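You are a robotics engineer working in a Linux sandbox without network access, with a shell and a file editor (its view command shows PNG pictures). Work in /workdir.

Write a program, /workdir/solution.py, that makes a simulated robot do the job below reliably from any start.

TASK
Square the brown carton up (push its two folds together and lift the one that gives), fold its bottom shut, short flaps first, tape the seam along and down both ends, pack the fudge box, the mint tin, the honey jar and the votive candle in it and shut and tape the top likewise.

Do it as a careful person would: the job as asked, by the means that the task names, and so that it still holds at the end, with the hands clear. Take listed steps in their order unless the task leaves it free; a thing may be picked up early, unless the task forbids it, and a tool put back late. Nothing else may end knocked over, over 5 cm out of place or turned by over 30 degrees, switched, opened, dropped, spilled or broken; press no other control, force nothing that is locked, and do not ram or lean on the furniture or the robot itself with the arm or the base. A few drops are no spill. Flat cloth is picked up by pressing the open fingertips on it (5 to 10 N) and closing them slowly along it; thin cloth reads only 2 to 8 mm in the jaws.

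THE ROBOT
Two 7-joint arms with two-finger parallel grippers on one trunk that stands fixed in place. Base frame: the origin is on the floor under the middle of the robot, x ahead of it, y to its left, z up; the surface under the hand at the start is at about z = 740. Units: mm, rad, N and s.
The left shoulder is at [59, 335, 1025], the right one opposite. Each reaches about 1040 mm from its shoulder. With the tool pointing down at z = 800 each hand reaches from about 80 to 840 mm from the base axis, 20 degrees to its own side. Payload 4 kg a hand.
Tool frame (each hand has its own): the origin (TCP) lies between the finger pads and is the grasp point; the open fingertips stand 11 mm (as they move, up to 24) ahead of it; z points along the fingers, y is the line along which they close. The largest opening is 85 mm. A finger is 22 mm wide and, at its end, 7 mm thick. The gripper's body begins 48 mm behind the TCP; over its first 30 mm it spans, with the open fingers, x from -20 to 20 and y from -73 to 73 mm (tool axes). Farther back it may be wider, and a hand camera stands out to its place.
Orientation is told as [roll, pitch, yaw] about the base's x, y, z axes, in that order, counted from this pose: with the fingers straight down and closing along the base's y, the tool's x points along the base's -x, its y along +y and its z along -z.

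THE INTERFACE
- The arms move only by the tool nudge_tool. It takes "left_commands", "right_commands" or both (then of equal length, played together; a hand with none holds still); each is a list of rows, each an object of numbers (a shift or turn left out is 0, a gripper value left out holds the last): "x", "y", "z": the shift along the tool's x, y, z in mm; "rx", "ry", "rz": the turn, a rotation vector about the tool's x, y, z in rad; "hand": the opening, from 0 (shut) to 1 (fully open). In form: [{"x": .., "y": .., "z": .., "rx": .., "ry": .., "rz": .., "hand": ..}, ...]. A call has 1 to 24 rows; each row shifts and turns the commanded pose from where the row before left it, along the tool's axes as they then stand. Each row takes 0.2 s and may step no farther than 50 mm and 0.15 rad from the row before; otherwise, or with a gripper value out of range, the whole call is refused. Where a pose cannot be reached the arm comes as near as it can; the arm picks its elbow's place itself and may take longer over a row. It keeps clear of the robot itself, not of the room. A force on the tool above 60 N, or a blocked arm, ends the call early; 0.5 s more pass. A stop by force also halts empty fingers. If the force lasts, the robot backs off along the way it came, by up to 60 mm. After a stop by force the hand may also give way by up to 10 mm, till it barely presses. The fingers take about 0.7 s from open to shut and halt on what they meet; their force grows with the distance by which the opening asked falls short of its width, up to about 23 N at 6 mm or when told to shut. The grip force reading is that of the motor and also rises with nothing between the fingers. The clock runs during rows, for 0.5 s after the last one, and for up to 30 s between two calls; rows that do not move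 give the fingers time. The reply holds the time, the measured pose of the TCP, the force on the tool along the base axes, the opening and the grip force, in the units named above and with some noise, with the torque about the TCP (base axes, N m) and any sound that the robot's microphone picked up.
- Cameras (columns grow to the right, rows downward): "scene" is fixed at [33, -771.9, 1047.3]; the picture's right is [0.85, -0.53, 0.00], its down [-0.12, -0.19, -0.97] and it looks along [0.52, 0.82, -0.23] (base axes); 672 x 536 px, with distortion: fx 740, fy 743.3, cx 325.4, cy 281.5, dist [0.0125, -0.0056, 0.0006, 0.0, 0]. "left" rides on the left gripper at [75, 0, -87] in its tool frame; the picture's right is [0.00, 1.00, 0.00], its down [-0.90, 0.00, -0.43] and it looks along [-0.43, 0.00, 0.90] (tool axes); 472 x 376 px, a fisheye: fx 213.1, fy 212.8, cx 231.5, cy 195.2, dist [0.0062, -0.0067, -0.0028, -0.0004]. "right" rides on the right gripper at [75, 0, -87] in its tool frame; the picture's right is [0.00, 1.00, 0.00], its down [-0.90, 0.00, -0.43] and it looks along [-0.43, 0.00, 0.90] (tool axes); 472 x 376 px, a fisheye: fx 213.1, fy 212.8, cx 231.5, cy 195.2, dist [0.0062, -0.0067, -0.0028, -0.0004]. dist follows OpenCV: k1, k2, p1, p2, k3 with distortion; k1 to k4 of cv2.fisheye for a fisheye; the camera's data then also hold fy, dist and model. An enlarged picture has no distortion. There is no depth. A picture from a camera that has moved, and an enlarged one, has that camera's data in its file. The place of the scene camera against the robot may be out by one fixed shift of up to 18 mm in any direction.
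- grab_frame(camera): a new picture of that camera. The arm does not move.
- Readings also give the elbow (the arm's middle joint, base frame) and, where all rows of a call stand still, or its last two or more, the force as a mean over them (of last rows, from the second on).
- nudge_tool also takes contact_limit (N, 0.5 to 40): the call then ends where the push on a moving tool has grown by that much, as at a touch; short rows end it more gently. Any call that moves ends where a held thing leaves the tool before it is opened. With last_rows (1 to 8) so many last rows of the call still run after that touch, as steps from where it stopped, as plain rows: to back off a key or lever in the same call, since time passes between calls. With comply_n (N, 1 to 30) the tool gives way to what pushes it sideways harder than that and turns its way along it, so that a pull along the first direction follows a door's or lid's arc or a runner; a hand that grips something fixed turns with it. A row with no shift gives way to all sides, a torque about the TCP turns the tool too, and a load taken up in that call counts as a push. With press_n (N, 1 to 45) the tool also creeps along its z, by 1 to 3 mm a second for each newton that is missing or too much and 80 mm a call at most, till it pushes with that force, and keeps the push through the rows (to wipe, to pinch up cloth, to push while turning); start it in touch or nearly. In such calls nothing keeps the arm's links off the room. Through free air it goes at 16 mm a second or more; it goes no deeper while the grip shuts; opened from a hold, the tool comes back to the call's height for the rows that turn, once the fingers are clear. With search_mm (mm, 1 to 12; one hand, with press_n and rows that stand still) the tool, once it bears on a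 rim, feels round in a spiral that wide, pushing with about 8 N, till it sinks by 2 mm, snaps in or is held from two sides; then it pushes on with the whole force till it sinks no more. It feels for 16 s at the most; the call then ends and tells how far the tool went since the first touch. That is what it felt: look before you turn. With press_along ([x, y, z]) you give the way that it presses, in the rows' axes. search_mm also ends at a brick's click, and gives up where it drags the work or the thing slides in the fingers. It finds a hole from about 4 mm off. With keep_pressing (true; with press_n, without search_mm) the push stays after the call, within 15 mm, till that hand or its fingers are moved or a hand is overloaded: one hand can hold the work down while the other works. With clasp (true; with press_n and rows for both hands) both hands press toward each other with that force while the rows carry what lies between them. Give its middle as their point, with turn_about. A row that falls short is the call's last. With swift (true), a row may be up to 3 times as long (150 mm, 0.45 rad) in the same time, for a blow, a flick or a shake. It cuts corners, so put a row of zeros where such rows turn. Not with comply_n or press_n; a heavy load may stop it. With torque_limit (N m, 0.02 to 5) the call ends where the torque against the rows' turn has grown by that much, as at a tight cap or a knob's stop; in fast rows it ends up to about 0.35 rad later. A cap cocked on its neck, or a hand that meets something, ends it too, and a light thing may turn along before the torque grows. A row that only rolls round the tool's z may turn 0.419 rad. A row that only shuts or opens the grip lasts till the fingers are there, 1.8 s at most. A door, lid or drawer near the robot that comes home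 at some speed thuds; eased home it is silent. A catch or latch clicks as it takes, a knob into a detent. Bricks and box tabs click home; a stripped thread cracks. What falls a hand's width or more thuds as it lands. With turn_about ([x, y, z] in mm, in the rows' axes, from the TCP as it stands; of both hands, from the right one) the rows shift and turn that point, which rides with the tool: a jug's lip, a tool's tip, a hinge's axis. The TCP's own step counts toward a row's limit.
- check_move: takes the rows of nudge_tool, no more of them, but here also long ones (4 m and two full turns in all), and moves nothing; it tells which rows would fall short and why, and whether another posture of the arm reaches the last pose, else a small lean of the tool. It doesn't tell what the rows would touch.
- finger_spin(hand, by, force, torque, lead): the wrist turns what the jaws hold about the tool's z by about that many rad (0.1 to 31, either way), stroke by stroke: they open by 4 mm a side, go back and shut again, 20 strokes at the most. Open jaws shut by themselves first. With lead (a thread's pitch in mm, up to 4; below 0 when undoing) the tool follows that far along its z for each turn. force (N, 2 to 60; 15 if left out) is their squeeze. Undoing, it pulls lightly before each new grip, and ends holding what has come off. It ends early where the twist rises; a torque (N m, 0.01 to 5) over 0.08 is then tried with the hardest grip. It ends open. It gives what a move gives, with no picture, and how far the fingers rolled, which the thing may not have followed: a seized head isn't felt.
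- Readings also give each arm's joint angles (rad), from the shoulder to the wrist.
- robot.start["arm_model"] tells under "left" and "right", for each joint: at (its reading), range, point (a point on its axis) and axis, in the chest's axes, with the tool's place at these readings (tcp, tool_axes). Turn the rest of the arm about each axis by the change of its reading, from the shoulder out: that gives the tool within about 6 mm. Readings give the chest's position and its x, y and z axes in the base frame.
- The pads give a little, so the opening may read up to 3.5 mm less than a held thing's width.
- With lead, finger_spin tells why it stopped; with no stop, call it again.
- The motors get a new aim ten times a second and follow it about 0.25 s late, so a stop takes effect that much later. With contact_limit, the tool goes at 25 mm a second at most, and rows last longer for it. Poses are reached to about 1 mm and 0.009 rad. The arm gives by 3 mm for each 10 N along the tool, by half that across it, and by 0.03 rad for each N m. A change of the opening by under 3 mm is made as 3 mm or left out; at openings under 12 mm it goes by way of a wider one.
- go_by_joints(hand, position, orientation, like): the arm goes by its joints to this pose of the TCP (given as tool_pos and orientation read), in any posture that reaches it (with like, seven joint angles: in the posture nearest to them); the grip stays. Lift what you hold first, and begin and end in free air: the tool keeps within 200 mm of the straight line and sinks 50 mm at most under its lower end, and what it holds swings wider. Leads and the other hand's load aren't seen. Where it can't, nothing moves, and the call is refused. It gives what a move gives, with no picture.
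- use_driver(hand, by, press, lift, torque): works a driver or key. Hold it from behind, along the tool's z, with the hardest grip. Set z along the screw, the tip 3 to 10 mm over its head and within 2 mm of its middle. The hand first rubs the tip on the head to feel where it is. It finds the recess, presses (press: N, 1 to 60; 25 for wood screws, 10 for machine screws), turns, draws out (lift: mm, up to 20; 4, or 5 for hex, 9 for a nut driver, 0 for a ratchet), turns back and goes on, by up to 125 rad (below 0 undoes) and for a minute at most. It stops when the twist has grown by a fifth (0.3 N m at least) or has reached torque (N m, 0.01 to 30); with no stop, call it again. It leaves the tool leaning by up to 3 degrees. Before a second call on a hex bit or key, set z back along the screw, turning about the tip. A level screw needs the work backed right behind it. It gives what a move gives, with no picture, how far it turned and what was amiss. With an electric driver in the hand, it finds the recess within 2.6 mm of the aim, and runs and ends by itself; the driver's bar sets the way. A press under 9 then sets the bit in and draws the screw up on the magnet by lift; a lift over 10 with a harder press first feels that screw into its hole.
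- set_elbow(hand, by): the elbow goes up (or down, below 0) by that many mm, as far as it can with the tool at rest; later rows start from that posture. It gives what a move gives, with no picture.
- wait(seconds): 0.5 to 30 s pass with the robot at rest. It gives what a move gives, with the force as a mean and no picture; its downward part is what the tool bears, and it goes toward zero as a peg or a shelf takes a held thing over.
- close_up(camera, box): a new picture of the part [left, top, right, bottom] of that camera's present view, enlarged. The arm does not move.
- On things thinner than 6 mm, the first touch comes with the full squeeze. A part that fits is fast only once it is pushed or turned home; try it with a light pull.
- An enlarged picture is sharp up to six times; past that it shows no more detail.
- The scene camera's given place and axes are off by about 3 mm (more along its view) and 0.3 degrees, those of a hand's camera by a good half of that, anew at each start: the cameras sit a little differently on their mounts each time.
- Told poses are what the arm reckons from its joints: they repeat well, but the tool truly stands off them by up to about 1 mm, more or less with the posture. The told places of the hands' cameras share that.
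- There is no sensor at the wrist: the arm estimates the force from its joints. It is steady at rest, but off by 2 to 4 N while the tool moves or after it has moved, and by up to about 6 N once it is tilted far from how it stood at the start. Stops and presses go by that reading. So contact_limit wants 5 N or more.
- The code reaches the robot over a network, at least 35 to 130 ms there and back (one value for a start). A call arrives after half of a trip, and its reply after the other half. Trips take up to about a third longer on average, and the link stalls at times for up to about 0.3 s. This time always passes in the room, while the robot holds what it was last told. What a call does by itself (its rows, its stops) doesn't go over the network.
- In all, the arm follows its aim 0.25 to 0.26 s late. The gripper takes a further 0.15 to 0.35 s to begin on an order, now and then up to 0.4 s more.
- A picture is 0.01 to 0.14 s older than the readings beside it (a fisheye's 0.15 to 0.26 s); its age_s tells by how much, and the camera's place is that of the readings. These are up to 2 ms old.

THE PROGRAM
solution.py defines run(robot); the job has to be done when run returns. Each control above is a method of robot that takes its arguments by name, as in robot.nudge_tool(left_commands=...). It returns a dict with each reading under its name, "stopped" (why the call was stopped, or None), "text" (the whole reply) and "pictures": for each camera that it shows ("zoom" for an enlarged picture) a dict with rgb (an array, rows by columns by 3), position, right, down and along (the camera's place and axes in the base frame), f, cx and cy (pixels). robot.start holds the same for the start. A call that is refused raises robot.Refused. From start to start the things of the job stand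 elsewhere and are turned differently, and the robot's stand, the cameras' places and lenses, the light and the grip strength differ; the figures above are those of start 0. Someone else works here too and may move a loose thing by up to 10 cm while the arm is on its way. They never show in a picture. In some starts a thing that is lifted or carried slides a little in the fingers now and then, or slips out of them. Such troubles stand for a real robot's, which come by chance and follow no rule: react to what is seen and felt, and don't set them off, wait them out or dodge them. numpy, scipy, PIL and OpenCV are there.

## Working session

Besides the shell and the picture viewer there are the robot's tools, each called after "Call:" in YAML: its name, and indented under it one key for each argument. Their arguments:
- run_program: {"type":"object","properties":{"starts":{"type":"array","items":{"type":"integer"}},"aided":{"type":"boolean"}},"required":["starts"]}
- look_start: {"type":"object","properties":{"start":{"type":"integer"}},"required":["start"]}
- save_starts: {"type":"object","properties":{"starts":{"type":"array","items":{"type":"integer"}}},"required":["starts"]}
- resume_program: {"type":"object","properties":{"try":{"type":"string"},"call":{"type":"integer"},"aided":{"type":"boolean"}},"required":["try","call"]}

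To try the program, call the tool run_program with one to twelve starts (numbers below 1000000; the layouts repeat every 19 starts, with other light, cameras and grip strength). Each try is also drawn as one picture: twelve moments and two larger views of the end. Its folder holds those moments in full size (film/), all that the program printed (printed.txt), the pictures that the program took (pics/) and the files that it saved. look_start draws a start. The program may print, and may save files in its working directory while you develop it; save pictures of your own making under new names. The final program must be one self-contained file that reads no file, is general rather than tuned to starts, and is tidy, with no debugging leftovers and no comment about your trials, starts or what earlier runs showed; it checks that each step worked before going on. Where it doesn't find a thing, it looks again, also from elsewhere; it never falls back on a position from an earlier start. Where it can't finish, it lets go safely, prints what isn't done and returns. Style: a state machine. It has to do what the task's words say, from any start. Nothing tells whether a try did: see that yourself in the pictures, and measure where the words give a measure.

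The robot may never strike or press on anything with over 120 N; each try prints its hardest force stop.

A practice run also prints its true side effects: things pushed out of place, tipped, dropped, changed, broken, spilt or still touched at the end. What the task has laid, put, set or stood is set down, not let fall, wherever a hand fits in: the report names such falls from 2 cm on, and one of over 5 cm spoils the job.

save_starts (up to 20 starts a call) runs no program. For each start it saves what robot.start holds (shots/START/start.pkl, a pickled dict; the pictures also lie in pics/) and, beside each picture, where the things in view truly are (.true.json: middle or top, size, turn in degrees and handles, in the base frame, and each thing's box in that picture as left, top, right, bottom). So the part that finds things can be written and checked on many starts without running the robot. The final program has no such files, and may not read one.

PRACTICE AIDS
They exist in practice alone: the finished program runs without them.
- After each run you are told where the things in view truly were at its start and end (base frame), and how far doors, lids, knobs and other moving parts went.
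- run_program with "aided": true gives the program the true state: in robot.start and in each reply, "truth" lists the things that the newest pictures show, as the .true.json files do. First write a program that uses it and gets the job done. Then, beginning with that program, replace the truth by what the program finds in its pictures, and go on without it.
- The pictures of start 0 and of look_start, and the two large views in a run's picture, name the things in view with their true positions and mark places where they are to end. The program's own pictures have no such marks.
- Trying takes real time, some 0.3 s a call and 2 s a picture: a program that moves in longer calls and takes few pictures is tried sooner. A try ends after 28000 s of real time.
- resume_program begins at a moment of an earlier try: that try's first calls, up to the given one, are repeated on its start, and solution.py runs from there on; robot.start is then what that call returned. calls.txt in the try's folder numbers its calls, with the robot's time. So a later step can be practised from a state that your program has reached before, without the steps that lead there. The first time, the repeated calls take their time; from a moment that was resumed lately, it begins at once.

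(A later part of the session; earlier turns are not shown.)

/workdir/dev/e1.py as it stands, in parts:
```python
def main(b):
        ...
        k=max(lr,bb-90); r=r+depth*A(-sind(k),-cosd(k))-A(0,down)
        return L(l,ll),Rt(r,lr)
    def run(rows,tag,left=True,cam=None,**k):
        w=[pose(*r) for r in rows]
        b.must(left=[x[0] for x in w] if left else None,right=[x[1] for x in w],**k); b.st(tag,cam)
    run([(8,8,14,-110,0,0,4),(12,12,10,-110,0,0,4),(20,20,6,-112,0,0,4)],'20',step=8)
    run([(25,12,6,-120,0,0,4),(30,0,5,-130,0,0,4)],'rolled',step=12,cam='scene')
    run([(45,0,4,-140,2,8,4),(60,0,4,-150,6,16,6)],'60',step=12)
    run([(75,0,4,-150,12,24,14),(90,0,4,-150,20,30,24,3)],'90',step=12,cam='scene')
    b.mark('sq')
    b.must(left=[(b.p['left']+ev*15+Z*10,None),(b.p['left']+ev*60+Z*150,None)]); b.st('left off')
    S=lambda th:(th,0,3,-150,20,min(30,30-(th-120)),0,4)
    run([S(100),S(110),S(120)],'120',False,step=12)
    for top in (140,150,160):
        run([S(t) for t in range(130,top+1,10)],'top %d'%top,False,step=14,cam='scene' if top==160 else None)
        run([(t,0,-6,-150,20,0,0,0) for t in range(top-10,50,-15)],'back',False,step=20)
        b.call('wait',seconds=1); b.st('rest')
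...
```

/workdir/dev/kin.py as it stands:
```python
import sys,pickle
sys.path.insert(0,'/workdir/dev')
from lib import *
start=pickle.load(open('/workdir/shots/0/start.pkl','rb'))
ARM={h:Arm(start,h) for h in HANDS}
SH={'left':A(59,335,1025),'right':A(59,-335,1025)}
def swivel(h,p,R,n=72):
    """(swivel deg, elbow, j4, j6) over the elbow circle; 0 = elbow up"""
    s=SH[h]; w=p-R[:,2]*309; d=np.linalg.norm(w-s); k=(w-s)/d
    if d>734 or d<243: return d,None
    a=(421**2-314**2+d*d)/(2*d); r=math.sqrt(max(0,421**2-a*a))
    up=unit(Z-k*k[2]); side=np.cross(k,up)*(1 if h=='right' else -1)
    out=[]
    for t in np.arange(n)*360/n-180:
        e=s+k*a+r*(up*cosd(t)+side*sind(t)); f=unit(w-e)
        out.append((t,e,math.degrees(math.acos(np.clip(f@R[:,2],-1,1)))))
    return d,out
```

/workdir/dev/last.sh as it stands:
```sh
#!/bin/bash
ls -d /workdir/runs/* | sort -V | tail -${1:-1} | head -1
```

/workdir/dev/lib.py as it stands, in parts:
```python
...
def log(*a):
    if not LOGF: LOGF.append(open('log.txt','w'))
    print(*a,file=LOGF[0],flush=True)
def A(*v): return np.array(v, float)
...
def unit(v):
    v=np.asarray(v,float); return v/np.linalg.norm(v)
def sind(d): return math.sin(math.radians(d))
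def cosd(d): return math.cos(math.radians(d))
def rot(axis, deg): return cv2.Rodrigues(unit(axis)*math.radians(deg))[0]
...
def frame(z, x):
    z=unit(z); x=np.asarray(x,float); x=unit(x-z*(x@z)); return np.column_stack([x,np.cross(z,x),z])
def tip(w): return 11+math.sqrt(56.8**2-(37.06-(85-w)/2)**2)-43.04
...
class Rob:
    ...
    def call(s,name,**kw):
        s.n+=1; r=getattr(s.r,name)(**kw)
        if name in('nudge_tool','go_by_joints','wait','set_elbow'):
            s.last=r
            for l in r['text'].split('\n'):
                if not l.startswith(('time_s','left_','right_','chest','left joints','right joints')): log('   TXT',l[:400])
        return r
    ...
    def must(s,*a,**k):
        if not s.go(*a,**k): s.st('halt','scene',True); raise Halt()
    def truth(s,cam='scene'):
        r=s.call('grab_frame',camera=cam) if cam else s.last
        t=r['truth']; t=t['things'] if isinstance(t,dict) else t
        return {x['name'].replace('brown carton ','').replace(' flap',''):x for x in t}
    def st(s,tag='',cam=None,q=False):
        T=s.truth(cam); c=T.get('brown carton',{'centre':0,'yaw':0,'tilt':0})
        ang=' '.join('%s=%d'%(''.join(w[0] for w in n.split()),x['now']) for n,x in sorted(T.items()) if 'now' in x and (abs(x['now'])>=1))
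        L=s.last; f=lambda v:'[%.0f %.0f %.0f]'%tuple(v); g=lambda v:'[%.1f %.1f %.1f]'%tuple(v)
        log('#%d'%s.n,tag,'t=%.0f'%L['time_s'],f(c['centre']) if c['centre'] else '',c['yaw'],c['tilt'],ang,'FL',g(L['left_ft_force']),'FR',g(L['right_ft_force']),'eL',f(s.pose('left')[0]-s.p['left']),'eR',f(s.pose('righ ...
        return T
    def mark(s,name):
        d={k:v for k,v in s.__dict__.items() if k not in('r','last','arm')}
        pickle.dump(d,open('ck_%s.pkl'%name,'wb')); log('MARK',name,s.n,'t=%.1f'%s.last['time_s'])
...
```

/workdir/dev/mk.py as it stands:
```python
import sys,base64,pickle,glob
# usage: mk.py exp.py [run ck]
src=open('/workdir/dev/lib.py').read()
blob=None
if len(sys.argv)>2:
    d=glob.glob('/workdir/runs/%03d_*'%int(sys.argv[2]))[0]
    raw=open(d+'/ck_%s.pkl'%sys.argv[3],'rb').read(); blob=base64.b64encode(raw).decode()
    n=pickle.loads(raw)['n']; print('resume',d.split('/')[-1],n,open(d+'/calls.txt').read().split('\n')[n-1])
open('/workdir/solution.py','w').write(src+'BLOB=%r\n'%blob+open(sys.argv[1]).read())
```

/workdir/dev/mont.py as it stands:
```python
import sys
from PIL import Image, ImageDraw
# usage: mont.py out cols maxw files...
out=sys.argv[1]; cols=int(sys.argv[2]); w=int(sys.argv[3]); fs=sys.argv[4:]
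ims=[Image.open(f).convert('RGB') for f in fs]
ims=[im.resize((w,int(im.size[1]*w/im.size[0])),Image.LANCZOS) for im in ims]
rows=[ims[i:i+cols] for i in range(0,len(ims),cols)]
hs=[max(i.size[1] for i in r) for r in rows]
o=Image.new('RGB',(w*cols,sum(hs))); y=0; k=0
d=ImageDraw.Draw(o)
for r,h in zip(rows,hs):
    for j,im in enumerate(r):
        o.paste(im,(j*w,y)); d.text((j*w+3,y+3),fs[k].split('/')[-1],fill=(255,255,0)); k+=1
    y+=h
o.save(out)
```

View /tmp/m.png

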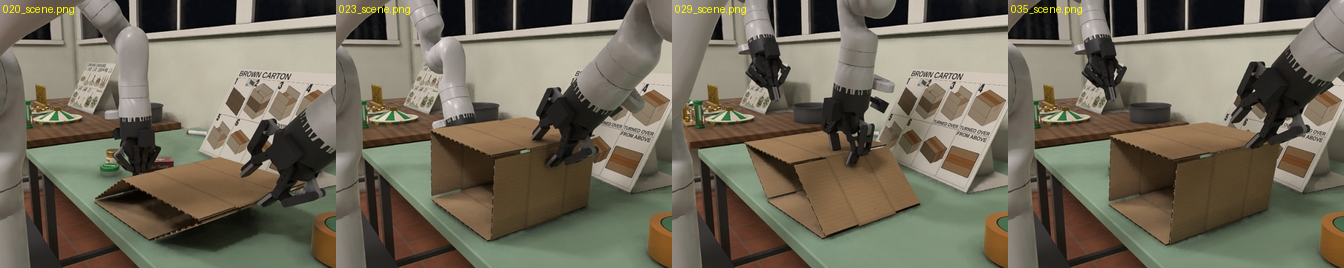

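```bash
cd /workdir; python3 - <<'E'
s=open('dev/e1.py').read()
k=s.index("    run([(75,0,4,-150")
t=s[:k]+"""    run([(75,0,4,-150,12,20,14),(90,2,4,-150,20,22,28)],'90',step=12)
    run([(105,15,4,-150,20,20,32),(120,30,4,-150,20,18,32)],'120',step=14)
    run([(130,40,4,-150,20,15,32),(135,45,7,-150,20,15,32)],'135',step=14,cam='scene')
    b.call('wait',seconds=3); b.st('held')
    run([(120,30,3,-150,20,18,32),(105,15,2,-150,20,20,32),(90,2,0,-150,20,22,30),(75,0,-3,-150,20,22,25)],'back',step=18)
    b.must(left=[(b.p['left']+ev*10,None),(b.p['left']+ev*30+Z*20,None),(b.p['left']+ev*60+Z*190,None)],right=[(b.p['right']-ev*10,None),(b.p['right']-ev*20+Z*30,None),(b.p['right']-ev*40+Z*90,None)]); b.st('free','scene')
    b.mark('square')
"""
open('dev/e1.py','w').write(t)
E
python3 dev/mk.py dev/e1.py
```

```text
(no output)
```

Call:
run_program:
  starts: [0]
  aided: true

```text
start 0: the program ran to its end; ended at 33 s after 17 calls; force stops 0; side effects: none; picture: runs/033_start0/film.png
truly, at the start (base frame, mm): brown carton middle [431.0, -118.0, 742.0], turned -86.0 degrees; fudge box middle [534.0, 71.0, 755.0], turned -25.0 degrees; brown carton inside top [386.0, -121.0, 818.0], turned -86.0 degrees; mint tin middle [408.0, 101.0, 752.0], turned 139.0 degrees; honey jar middle [459.0, 184.0, 761.0], turned -97.0 degrees; votive candle middle [539.0, 175.0, 759.0], turned -90.0 degrees; brown carton back top flap middle [530.0, -261.0, 751.0], turned to 0.0 degrees (shut 90.0, open 0.0); brown carton back wall middle [442.0, -268.0, 751.0], turned to 178.0 degrees (shut 90.0, open 0.0); brown carton right top flap middle [529.0, -296.0, 744.0], turned to -0.0 degrees (shut 90.0, open 0.0); brown carton right wall middle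 [444.0, -303.0, 744.0], turned to 2.0 degrees (shut 90.0, open 0.0); brown carton front top flap middle [519.0, -112.0, 742.0], turned to 0.0 degrees (shut 90.0, open 0.0); brown carton left top flap middle [513.0, -77.0, 748.0], turned to 0.0 degrees (shut 90.0, open 0.0); brown carton left wall middle [428.0, -83.0, 748.0], turned to 2.0 degrees (shut 90.0, open 0.0); brown carton back bottom flap middle [353.0, -274.0, 751.0], turned to 0.0 degrees (shut 90.0, open 0.0); brown carton right bottom flap middle [360.0, -309.0, 744.0], turned to -0.0 degrees (shut 90.0, open 0.0); brown carton front bottom flap middle [342.0, -125.0, 742.0], turned to 0.0 degrees (shut 90.0, open 0.0)
truly, at the end (base frame, mm): brown carton middle [435.0, -186.0, 742.0], turned -86.0 degrees; fudge box middle [534.0, 71.0, 755.0], turned -25.0 degrees; brown carton inside top [390.0, -189.0, 818.0], turned -86.0 degrees; mint tin middle [408.0, 101.0, 752.0], turned 139.0 degrees; honey jar middle [459.0, 184.0, 761.0], turned -97.0 degrees; votive candle middle [539.0, 175.0, 759.0], turned -90.0 degrees; brown carton left wall middle [427.0, -78.0, 819.0], turned to 87.4 degrees (shut 90.0, open 0.0); brown carton right wall middle [443.0, -301.0, 819.0], turned to 87.4 degrees (shut 90.0, open 0.0); brown carton back wall middle [435.0, -193.0, 895.0], turned to 92.6 degrees (shut 90.0, open 0.0); brown carton left top flap middle [511.0, -72.0, 819.0], turned to -0.0 degrees (shut 90.0, open 0.0); brown carton left bottom flap middle [342.0, -84.0, 819.0], turned to -0.0 degrees (shut 90.0, open 0.0); brown carton right top flap middle [528.0, -295.0, 818.0], turned to -0.0 degrees (shut 90.0, open 0.0); brown carton right bottom flap middle [358.0, -307.0, 818.0], turned to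 -0.0 degrees (shut 90.0, open 0.0); brown carton back top flap middle [524.0, -186.0, 895.0], turned to 0.1 degrees (shut 90.0, open 0.0); brown carton back bottom flap middle [346.0, -199.0, 895.0], turned to 0.1 degrees (shut 90.0, open 0.0); green tape gun middle [527.0, -513.0, 769.0], turned 36.0 degrees
truly, parts that move: brown carton back top flap turns from 90 (shut) to 0 (open) degrees: 0 at the start, 0 to 0.1 on the way, 0.1 at the end; brown carton back wall turns from 90 (shut) to 0 (open) degrees: 178 at the start, 45 to 178 on the way, 92.6 at the end; brown carton right top flap turns from 90 (shut) to 0 (open) degrees: -0 at the start, -0 to -0 on the way, -0 at the end; brown carton right wall turns from 90 (shut) to 0 (open) degrees: 2 at the start, 2 to 135 on the way, 87.4 at the end; brown carton front top flap turns from 90 (shut) to 0 (open) degrees: 0 at the start, 0 to 0 on the way, 0 at the end; brown carton left top flap turns from 90 (shut) to 0 (open) degrees: 0 at the start, 0 to 0 on the way, -0 at the end; brown carton left wall turns from 90 (shut) to 0 (open) degrees: 2 at the start, 2 to 135 on the way, 87.4 at the end; brown carton back bottom flap turns from 90 (shut) to 0 (open) degrees: 0 at the start, 0 to 0.1 on the way, 0.1 at the end
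```

```bash
cd /workdir; d=$(dev/last.sh); cat $d/log.txt | cut -c1-150;  python3 dev/mont.py /tmp/m.png 2 400 $(ls $d/pics/*scene.png | tail -2)
```

```text
#2 over t=8 [431 -118 742] -86.0 0 bw=178 lw=2 rw=2 FL [0.3 0.7 1.1] FR [-0.2 2.3 0.2] eL [0 -0 -1] eR [1 0 -1] g 0/18 0/19 [ 0.89  0.74  0.32  1.79 -
#4 d8 t=11 [430 -118 750] -86.0 2 bw=178 lw=2 rw=2 FL [0.4 13.8 -1.3] FR [1.7 -12.2 1.1] eL [0 8 -3] eR [1 -7 -0] g 0/13 0/13
#5 d14 t=12 [431 -117 747] -86.0 3 bw=174 lw=5 rw=5 FL [-0.5 22.9 -0.9] FR [2.6 -22.0 1.0] eL [1 14 -4] eR [2 -12 0] g 0/13 0/13
#6 20 t=14 [431 -125 778] -86.0 19 bw=158 lw=21 rw=21 FL [0.3 13.1 1.8] FR [0.6 -12.8 -1.1] eL [1 7 -0] eR [1 -6 -1] g 0/14 0/13
#8 rolled t=16 [431 -139 742] -86.0 0 bw=148 lw=32 rw=32 FL [0.4 7.4 -1.8] FR [2.0 -4.0 -0.6] eL [0 4 -1] eR [1 -3 0] g 0/13 0/13
#9 60 t=18 [433 -158 742] -86.0 0 bw=118 lw=61 rw=61 FL [-0.2 6.4 0.3] FR [-0.1 -2.7 4.1] eL [1 3 -1] eR [1 -2 1] g 0/14 0/13
#10 90 t=20 [433 -161 747] -86.0 2 bw=87 lw=93 rw=93 FL [0.5 2.5 -2.8] FR [0.4 -0.8 2.2] eL [1 -0 0] eR [0 -0 0] g 0/13 0/13
#11 120 t=23 [434 -174 797] -85.0 30 bw=57 lw=122 rw=122 FL [-0.3 3.0 -1.8] FR [0.9 -1.7 1.2] eL [0 0 1] eR [0 0 -0] g 0/13 0/13
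#13 135 t=24 [435 -189 819] -86.0 45 bw=45 lw=135 rw=135 FL [0.2 14.6 -1.4] FR [1.0 -9.7 -0.6] eL [2 5 -0] eR [0 -6 -1] g 0/14 0/13
#14 held t=28 [435 -189 819] -86.0 45 bw=45 lw=135 rw=135 FL [0.0 14.5 -1.4] FR [1.0 -9.6 -0.7] eL [2 5 0] eR [0 -7 -1] g 0/13 0/13
#15 back t=31 [435 -186 742] -86.0 0 bw=92 lw=87 rw=87 FL [1.4 -1.2 3.7] FR [0.5 1.3 0.1] eL [1 -2 2] eR [-0 1 -0] g 0/19 0/18
#17 free t=33 [435 -186 742] -86.0 0 bw=92 lw=87 rw=87 FL [1.0 1.7 0.3] FR [1.6 1.8 0.7] eL [0 -0 0] eR [0 -0 0] g 0/19 0/18
MARK square 17 t=33.0
```

View /tmp/m.png

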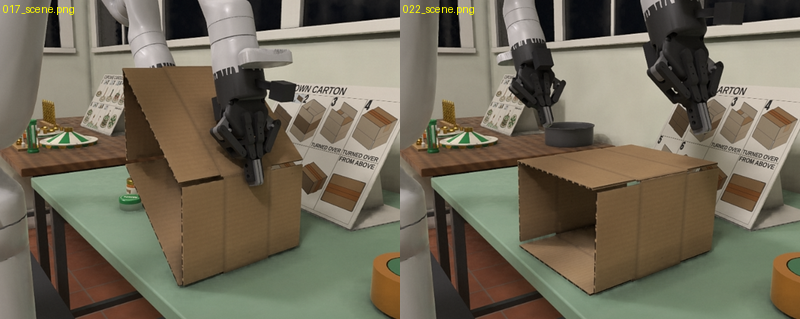

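```bash
cd /workdir; python3 - <<'E'
import sys; sys.path.insert(0,'/workdir/dev')
from kin import *
print('j6 at elbow swivel 0/25/50 (right | left), horizontal clasp z=865')
for yaw in (-24,0,19):
  e1=rot(Z,yaw)@Y
  for xc in (330,440,550):
    row=[]
    for yc in (-290,-220,-150,-50,50):
        s=''
        for h,sg in (('right',-1),('left',1)):
            p=A(xc,yc,865)+e1*sg*138; d,o=swivel(h,p,frame(-sg*e1,X))
            s+=('%d:'%d+('/'.join('%d'%x[2] for x in o if x[0] in(0,25,50)) if o else 'X')).ljust(16)
        row.append(s)
    print(yaw,xc,'|'.join(row))
E
```

```text
j6 at elbow swivel 0/25/50 (right | left), horizontal clasp z=865
-24 330 406:87/74/67    526:89/69/51    |345:77/62/54    502:91/71/53    |288:68/50/38    486:92/72/56    |220:X           480:94/76/62    |184:X           495:98/83/73    
-24 440 444:92/75/64    623:91/76/64    |389:86/67/52    603:95/79/66    |339:82/60/41    590:98/82/69    |283:85/60/36    585:102/88/77   |256:101/77/53   597:108/95/86   
-24 550 503:96/78/64    724:95/90/87    |455:92/71/55    706:99/92/86    |413:89/67/47    695:104/95/89   |369:90/66/42    691:110/102/95  |348:95/71/48    702:118/111/105 
0 330 510:103/93/87   361:97/75/54    |457:95/82/75    332:97/73/50    |409:88/72/62    316:93/68/43    |353:82/62/46    320:84/60/37    |320:84/60/37    353:82/62/46    
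0 440 576:110/98/91   449:87/66/44    |530:102/89/79   427:89/67/44    |489:97/80/68    414:90/66/43    |443:91/71/55    417:89/67/46    |417:89/67/46    443:91/71/55    
0 550 654:116/106/99  546:82/63/44    |613:109/96/87   527:85/66/46    |579:103/88/77   517:88/68/49    |541:96/79/65    520:92/72/55    |520:92/72/55    541:96/79/65    
19 330 584:115/108/103 286:121/112/99  |541:107/98/92   242:X           |505:101/89/81   212:X           |466:95/79/67    206:X           |447:91/72/56    245:69/46/24    
19 440 667:126/119/114 349:103/89/73   |630:118/108/102 313:108/89/70   |599:111/100/92  291:106/84/62   |567:104/90/79   287:95/70/45    |551:99/82/69    316:85/61/37    
19 550 757:X           431:88/72/55    |724:130/126/123 403:92/73/53    |698:121/114/109 385:93/72/49    |670:112/102/95  382:91/68/44    |657:105/94/85   404:89/66/44    
```

```bash
cd /workdir; cat > dev/st.py <<'E'
def locate(b,cam='scene'):
    T=b.truth(cam); f=np.array(T['brown carton']['centre'],float); l,r=[np.array(T[n]['centre'],float) for n in ('left wall','right wall')]
    c=(l+r)/2; e=l-r; e[2]=0; e1=unit(e); e1*=np.sign(e1[1]); log('locate',c,e1); return c,e1
def up(w,z): return (w[0]+Z*z,)+tuple(w[1:])
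def pair(b,ws,**k): b.must(left=[w[0] for w in ws],right=[w[1] for w in ws],**k)
def stand_up(b,c,e1,c2,f1):
    e2=np.cross(e1,Z); off=-e2*32+Z*42; cam=e2*cosd(55)+Z*sind(55)
    def C(c,gap,Q=np.eye(3)): return [(c+Q@(off+s*e1*(113.5+gap+tip(0))),Q@frame(-s*e1,cam),0) for s in (1,-1)]
    pair(b,[C(c+Z*70,50),C(c,30)]); b.st('beside','scene',q=True)
    pair(b,[C(c,4),C(c,-5)],step=9); b.st('clasp')
    yaw=math.degrees(math.atan2(np.cross(e1,f1)[2],e1@f1))
    def at(a):
        p=c+(c2-c)*a/90; p[2]=752+78.5*cosd(a)+125.5*sind(a)+10
        return C(p,-5,rot(Z,yaw*a/90)@rot(e1,a))
    pair(b,[at(a) for a in np.linspace(0,90,13)],step=25); b.st('turned','scene',q=True)
    Q=rot(Z,yaw)@rot(e1,90); c2=A(c2[0],c2[1],865.5)
    pair(b,[C(c2,-5,Q)],step=8); b.st('down')
    pair(b,[C(c2,5,Q),C(c2,35,Q)],step=12); b.st('released')
def short_flaps(b,h,e1,top=140):
    def F(s,a,r=52,extra=0):
        inw=-s*e1; R=frame(-Z+inw*0.2*min(1,a/60),-inw)
        d=Z*cosd(a)+inw*sind(a); n=-inw*cosd(a)+Z*sind(a)
        p=h-inw*110+d*r+n*(3.5+extra)+R[:,0]*10*np.clip((80-a)/12,-1,1)
        return (p-R[:,2]*tip(0),R,0)
    both=lambda *a,z=0:[up(F(s,*a),z) for s in (1,-1)]
    pair(b,[both(0,52,40,z=60),both(0,52,10)]); b.st('at short','scene',q=True)
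    pair(b,[both(a) for a in np.linspace(0,top,13)],step=14); b.st('short','scene')
    b.call('wait',seconds=4)
    pair(b,[both(a) for a in np.linspace(top,70,6)[1:]]+[both(70,z=80)]); b.st('short rest')
def long_flaps(b,h,e1):
    e2=np.cross(e1,Z)
    def F(s,a,r=56,extra=0):
        inw=-s*e2; R=frame(rot(e1,s*10*min(1,a/45))@rot(e2,-s*30)@-Z,-inw)
        d=Z*cosd(a)+inw*sind(a); n=-inw*cosd(a)+Z*sind(a)
        p=h+s*e1*16-inw*75+d*r+n*(3.5+extra)+R[:,0]*10*np.clip((80-a)/12,-1,1)
        return (p-R[:,2]*tip(0)+Z*3.5*sind(a),R,0)
    both=lambda *a,z=0:[up(F(s,*a),z) for s in (1,-1)]
    pair(b,[both(0,56,25,z=70),both(0,56,10)]); b.st('at long','scene',q=True)
    pair(b,[both(a) for a in np.linspace(0,97,10)],step=12); b.st('long','scene')
    b.call('wait',seconds=4)
    pair(b,[both(a) for a in (80,65,50,35)]+[both(35,56,20,z=50)]); b.st('long rest')
E
cat > dev/e2.py <<'E'
def main(b):
    c,e1=locate(b)
    stand_up(b,c,e1,A(435,-170,0),Y); b.mark('stood')
    c,e1=locate(b)
    short_flaps(b,A(c[0],c[1],913),e1); b.mark('short')
    c,e1=locate(b)
    long_flaps(b,A(c[0],c[1],917),e1); b.mark('long')
    b.c,b.e1=locate(b)
    gu=A(cosd(36),sind(36),0); gw=np.cross(Z,gu); g0=A(527,-513,769)
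    p=g0-gu*45-gw*17+Z*7; R=frame(-Z,gu)
    b.must(right=[(b.p['right']-Y*100+Z*20,None),(p+Z*250,R,0.6),(p+Z*80,R)]); T=b.st('above',q=True)
    b.must(right=[(p,R)],step=25); b.must(right=[(None,None,0)]); b.call('wait',seconds=0.5)
    b.must(right=[(p+Z*150,R)],step=15); b.must(right=[(p+Z*350,R)]); T=b.st('lift','right'); log(T.get('green tape gun'),b.last['right_ft_torque'])
    b.mark('gun')
E
sed -i "s#open(sys.argv\[1\]).read())#open('/workdir/dev/st.py').read()+open(sys.argv[1]).read())#" dev/mk.py; python3 dev/mk.py dev/e2.py 33 square; python3 -c "
import sys; sys.path.insert(0,'dev')
from lib import *
print(rot(Y,10)@rot(X,-30)@-Z)"
```

```text
resume 033_start0 17 17 33.0 s grab_frame
[-0.15 -0.5  -0.85]
```

Call:
resume_program:
  try: "033_start0"
  call: 17
  aided: true

```text
start 0: the program ran to its end; ended at 67 s after 21 calls; force stops 0; side effects: favor carton back bottom is still touched; favor carton front bottom is still touched; picture: runs/034_start0/film.png
truly, at the start (base frame, mm): brown carton middle [431.0, -118.0, 742.0], turned -86.0 degrees; fudge box middle [534.0, 71.0, 755.0], turned -25.0 degrees; brown carton inside top [386.0, -121.0, 818.0], turned -86.0 degrees; mint tin middle [408.0, 101.0, 752.0], turned 139.0 degrees; honey jar middle [459.0, 184.0, 761.0], turned -97.0 degrees; votive candle middle [539.0, 175.0, 759.0], turned -90.0 degrees; brown carton back top flap middle [530.0, -261.0, 751.0], turned to 0.0 degrees (shut 90.0, open 0.0); brown carton back wall middle [442.0, -268.0, 751.0], turned to 178.0 degrees (shut 90.0, open 0.0); brown carton right top flap middle [529.0, -296.0, 744.0], turned to -0.0 degrees (shut 90.0, open 0.0); brown carton right wall middle [444.0, -303.0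, 744.0], turned to 2.0 degrees (shut 90.0, open 0.0); brown carton front top flap middle [519.0, -112.0, 742.0], turned to 0.0 degrees (shut 90.0, open 0.0); brown carton left top flap middle [513.0, -77.0, 748.0], turned to 0.0 degrees (shut 90.0, open 0.0); brown carton left wall middle [428.0, -83.0, 748.0], turned to 2.0 degrees (shut 90.0, open 0.0); brown carton back bottom flap middle [353.0, -274.0, 751.0], turned to 0.0 degrees (shut 90.0, open 0.0); brown carton right bottom flap middle [360.0, -309.0, 744.0], turned to -0.0 degrees (shut 90.0, open 0.0); brown carton front bottom flap middle [342.0, -125.0, 742.0], turned to 0.0 degrees (shut 90.0, open 0.0)
truly, at the end (base frame, mm): brown carton middle [387.0, -170.0, 866.0], turned -84.0 degrees; fudge box middle [534.0, 71.0, 755.0], turned -25.0 degrees; brown carton inside top [463.0, -162.0, 911.0], turned -84.0 degrees; mint tin middle [408.0, 101.0, 752.0], turned 139.0 degrees; honey jar middle [459.0, 184.0, 761.0], turned -97.0 degrees; votive candle middle [539.0, 175.0, 759.0], turned -90.0 degrees; brown carton front bottom flap middle [394.0, -170.0, 955.0], turned to 10.6 degrees (shut 90.0, open 0.0); brown carton back bottom flap middle [530.0, -156.0, 954.0], turned to 14.0 degrees (shut 90.0, open 0.0); brown carton right bottom flap middle [471.0, -237.0, 920.0], turned to 80.0 degrees (shut 90.0, open 0.0); brown carton left bottom flap middle [455.0, -89.0, 921.0], turned to 78.7 degrees (shut 90.0, open 0.0); brown carton back wall middle [540.0, -155.0, 866.0], turned to 90.4 degrees (shut 90.0, open 0.0); brown carton right wall middle [475.0, -274.0, 866.0], turned to 89.6 degrees (shut 90.0, open 0.0); brown carton left wall middle [452.0, -52.0, 866.0], turned to 89.6 degrees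 (shut 90.0, open 0.0); brown carton front top flap middle [384.0, -171.0, 778.0], turned to -4.5 degrees (shut 90.0, open 0.0); brown carton back top flap middle [536.0, -156.0, 778.0], turned to 5.7 degrees (shut 90.0, open 0.0); brown carton right top flap middle [474.0, -273.0, 781.0], turned to 1.2 degrees (shut 90.0, open 0.0)
truly, parts that move: brown carton back top flap turns from 90 (shut) to 0 (open) degrees: 0 at the start, 0 to 5.7 on the way, 5.7 at the end; brown carton back wall turns from 90 (shut) to 0 (open) degrees: 178 at the start, 45 to 178 on the way, 90.4 at the end; brown carton right top flap turns from 90 (shut) to 0 (open) degrees: -0 at the start, -0 to 1.2 on the way, 1.2 at the end; brown carton right wall turns from 90 (shut) to 0 (open) degrees: 2 at the start, 2 to 135 on the way, 89.6 at the end; brown carton front top flap turns from 90 (shut) to 0 (open) degrees: 0 at the start, -4.5 to 1.5 on the way, -4.5 at the end; brown carton left top flap turns from 90 (shut) to 0 (open) degrees: 0 at the start, 0 to 0 on the way, -0 at the end; brown carton left wall turns from 90 (shut) to 0 (open) degrees: 2 at the start, 2 to 135 on the way, 89.6 at the end; brown carton back bottom flap turns from 90 (shut) to 0 (open) degrees: 0 at the start, 0 to 14 on the way, 14 at the end
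```

```bash
cd /workdir; d=$(dev/last.sh); cat $d/log.txt | cut -c1-250;  python3 dev/mont.py /tmp/m.png 4 336 $(ls $d/pics/*scene.png | tail -8)
```

```text
locate [ 435.  -189.5  819. ] [-0.07  1.    0.  ]
#21 beside t=39 [435 -186 742] -86.0 0 bw=92 lw=87 rw=87 FL [0.0 3.0 -1.1] FR [1.2 -1.3 1.8] eL [1 -1 1] eR [1 -0 -1] g 0/18 0/18 [-0.73  2.   -1.26  2.16  0.2   0.    1.28] [-1.16  1.45 -0.76  1.52 -0.32  1.48  1.76]
#22 clasp t=41 [437 -190 742] -86.0 0 bw=90 lw=89 rw=89 FL [-1.5 15.7 -1.3] FR [1.5 -12.1 2.2] eL [2 4 0] eR [2 -5 0] g 0/13 0/13
#24 turned t=44 [359 -170 885] -90.0 89 bw=90 lw=89 rw=89 FL [0.2 13.4 -1.7] FR [1.2 -13.2 1.1] eL [3 4 -1] eR [1 -5 -1] g 0/13 0/13 [-0.59  1.64 -1.24  1.88 -0.73  0.37  0.33] [-0.88  1.2  -0.45  1.59 -0.78  1.53  0.4 ]
#25 down t=45 [358 -170 866] -90.0 90 bw=90 lw=89 rw=89 FL [1.9 14.8 1.1] FR [2.2 -10.8 3.2] eL [2 4 1] eR [1 -6 1] g 0/14 0/13
#26 released t=46 [357 -170 866] -90.0 90 bw=90 lw=89 rw=89 FL [1.4 2.5 -2.5] FR [2.7 -0.9 0.3] eL [0 -1 0] eR [0 0 0] g 0/19 0/18
MARK stood 26 t=46.3
locate [ 433.5 -171.   866. ] [-0.  1.  0.]
#29 at short t=50 [357 -170 866] -90.0 90 bw=90 ft=1 lw=89 rw=89 FL [2.3 0.5 -1.0] FR [0.5 1.1 1.8] eL [0 -1 1] eR [0 1 1] g 0/19 0/18 [ 0.97  0.56  0.34  1.3  -0.18  1.31 -2.21] [ 0.19  0.22  0.15  1.8  -0.04  1.13 -1.59]
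#31 short t=54 [357 -171 866] -90.0 90 bw=90 ft=1 lb=134 lw=89 rb=134 rw=89 FL [0.8 -1.8 1.7] FR [0.9 2.5 2.0] eL [0 -2 1] eR [-1 2 1] g 0/14 0/13
#33 short rest t=60 [358 -170 866] -90.0 90 bw=90 ft=1 lb=78 lw=89 rb=78 rw=89 FL [1.0 0.1 -0.8] FR [1.8 -0.4 -1.4] eL [1 0 -0] eR [-0 -1 1] g 0/18 0/18
MARK short 33 t=60.2
locate [ 434.5 -171.5  866. ] [0. 1. 0.]
#36 at long t=64 [358 -170 866] -90.0 90 bw=90 ft=1 lb=78 lw=89 rb=78 rw=89 FL [1.2 1.0 -0.1] FR [0.7 -1.5 0.1] eL [1 -1 0] eR [-0 0 -0] g 0/19 0/18 [ 0.5   0.7  -0.17  1.15 -0.38  1.01 -0.46] [ 0.1   0.04  0.21  2.15 -0.61  1.09 -2.71]
   TXT stops so far: 1
   TXT stopped in row 12 (left hand): the arm was blocked; the commanded pose is now the measured one
STOP stopped in row 12 (left hand): the arm was blocked; the commanded pose is now the measured one
#38 halt t=66 [387 -170 866] -84.0 90 bb=14 bt=5 bw=90 fb=10 ft=-4 lb=78 lw=89 rb=80 rt=1 rw=89 FL [6.9 2.4 0.0] FR [-4.8 -1.7 1.1] eL [0 0 0] eR [0 0 0] g 0/13 0/13 [ 0.47  0.66 -0.2   1.31 -0.43  0.81 -0.4 ] [ 0.08  0.16  0.2   2.17 -0.77  0.97 -2.
HALT
```

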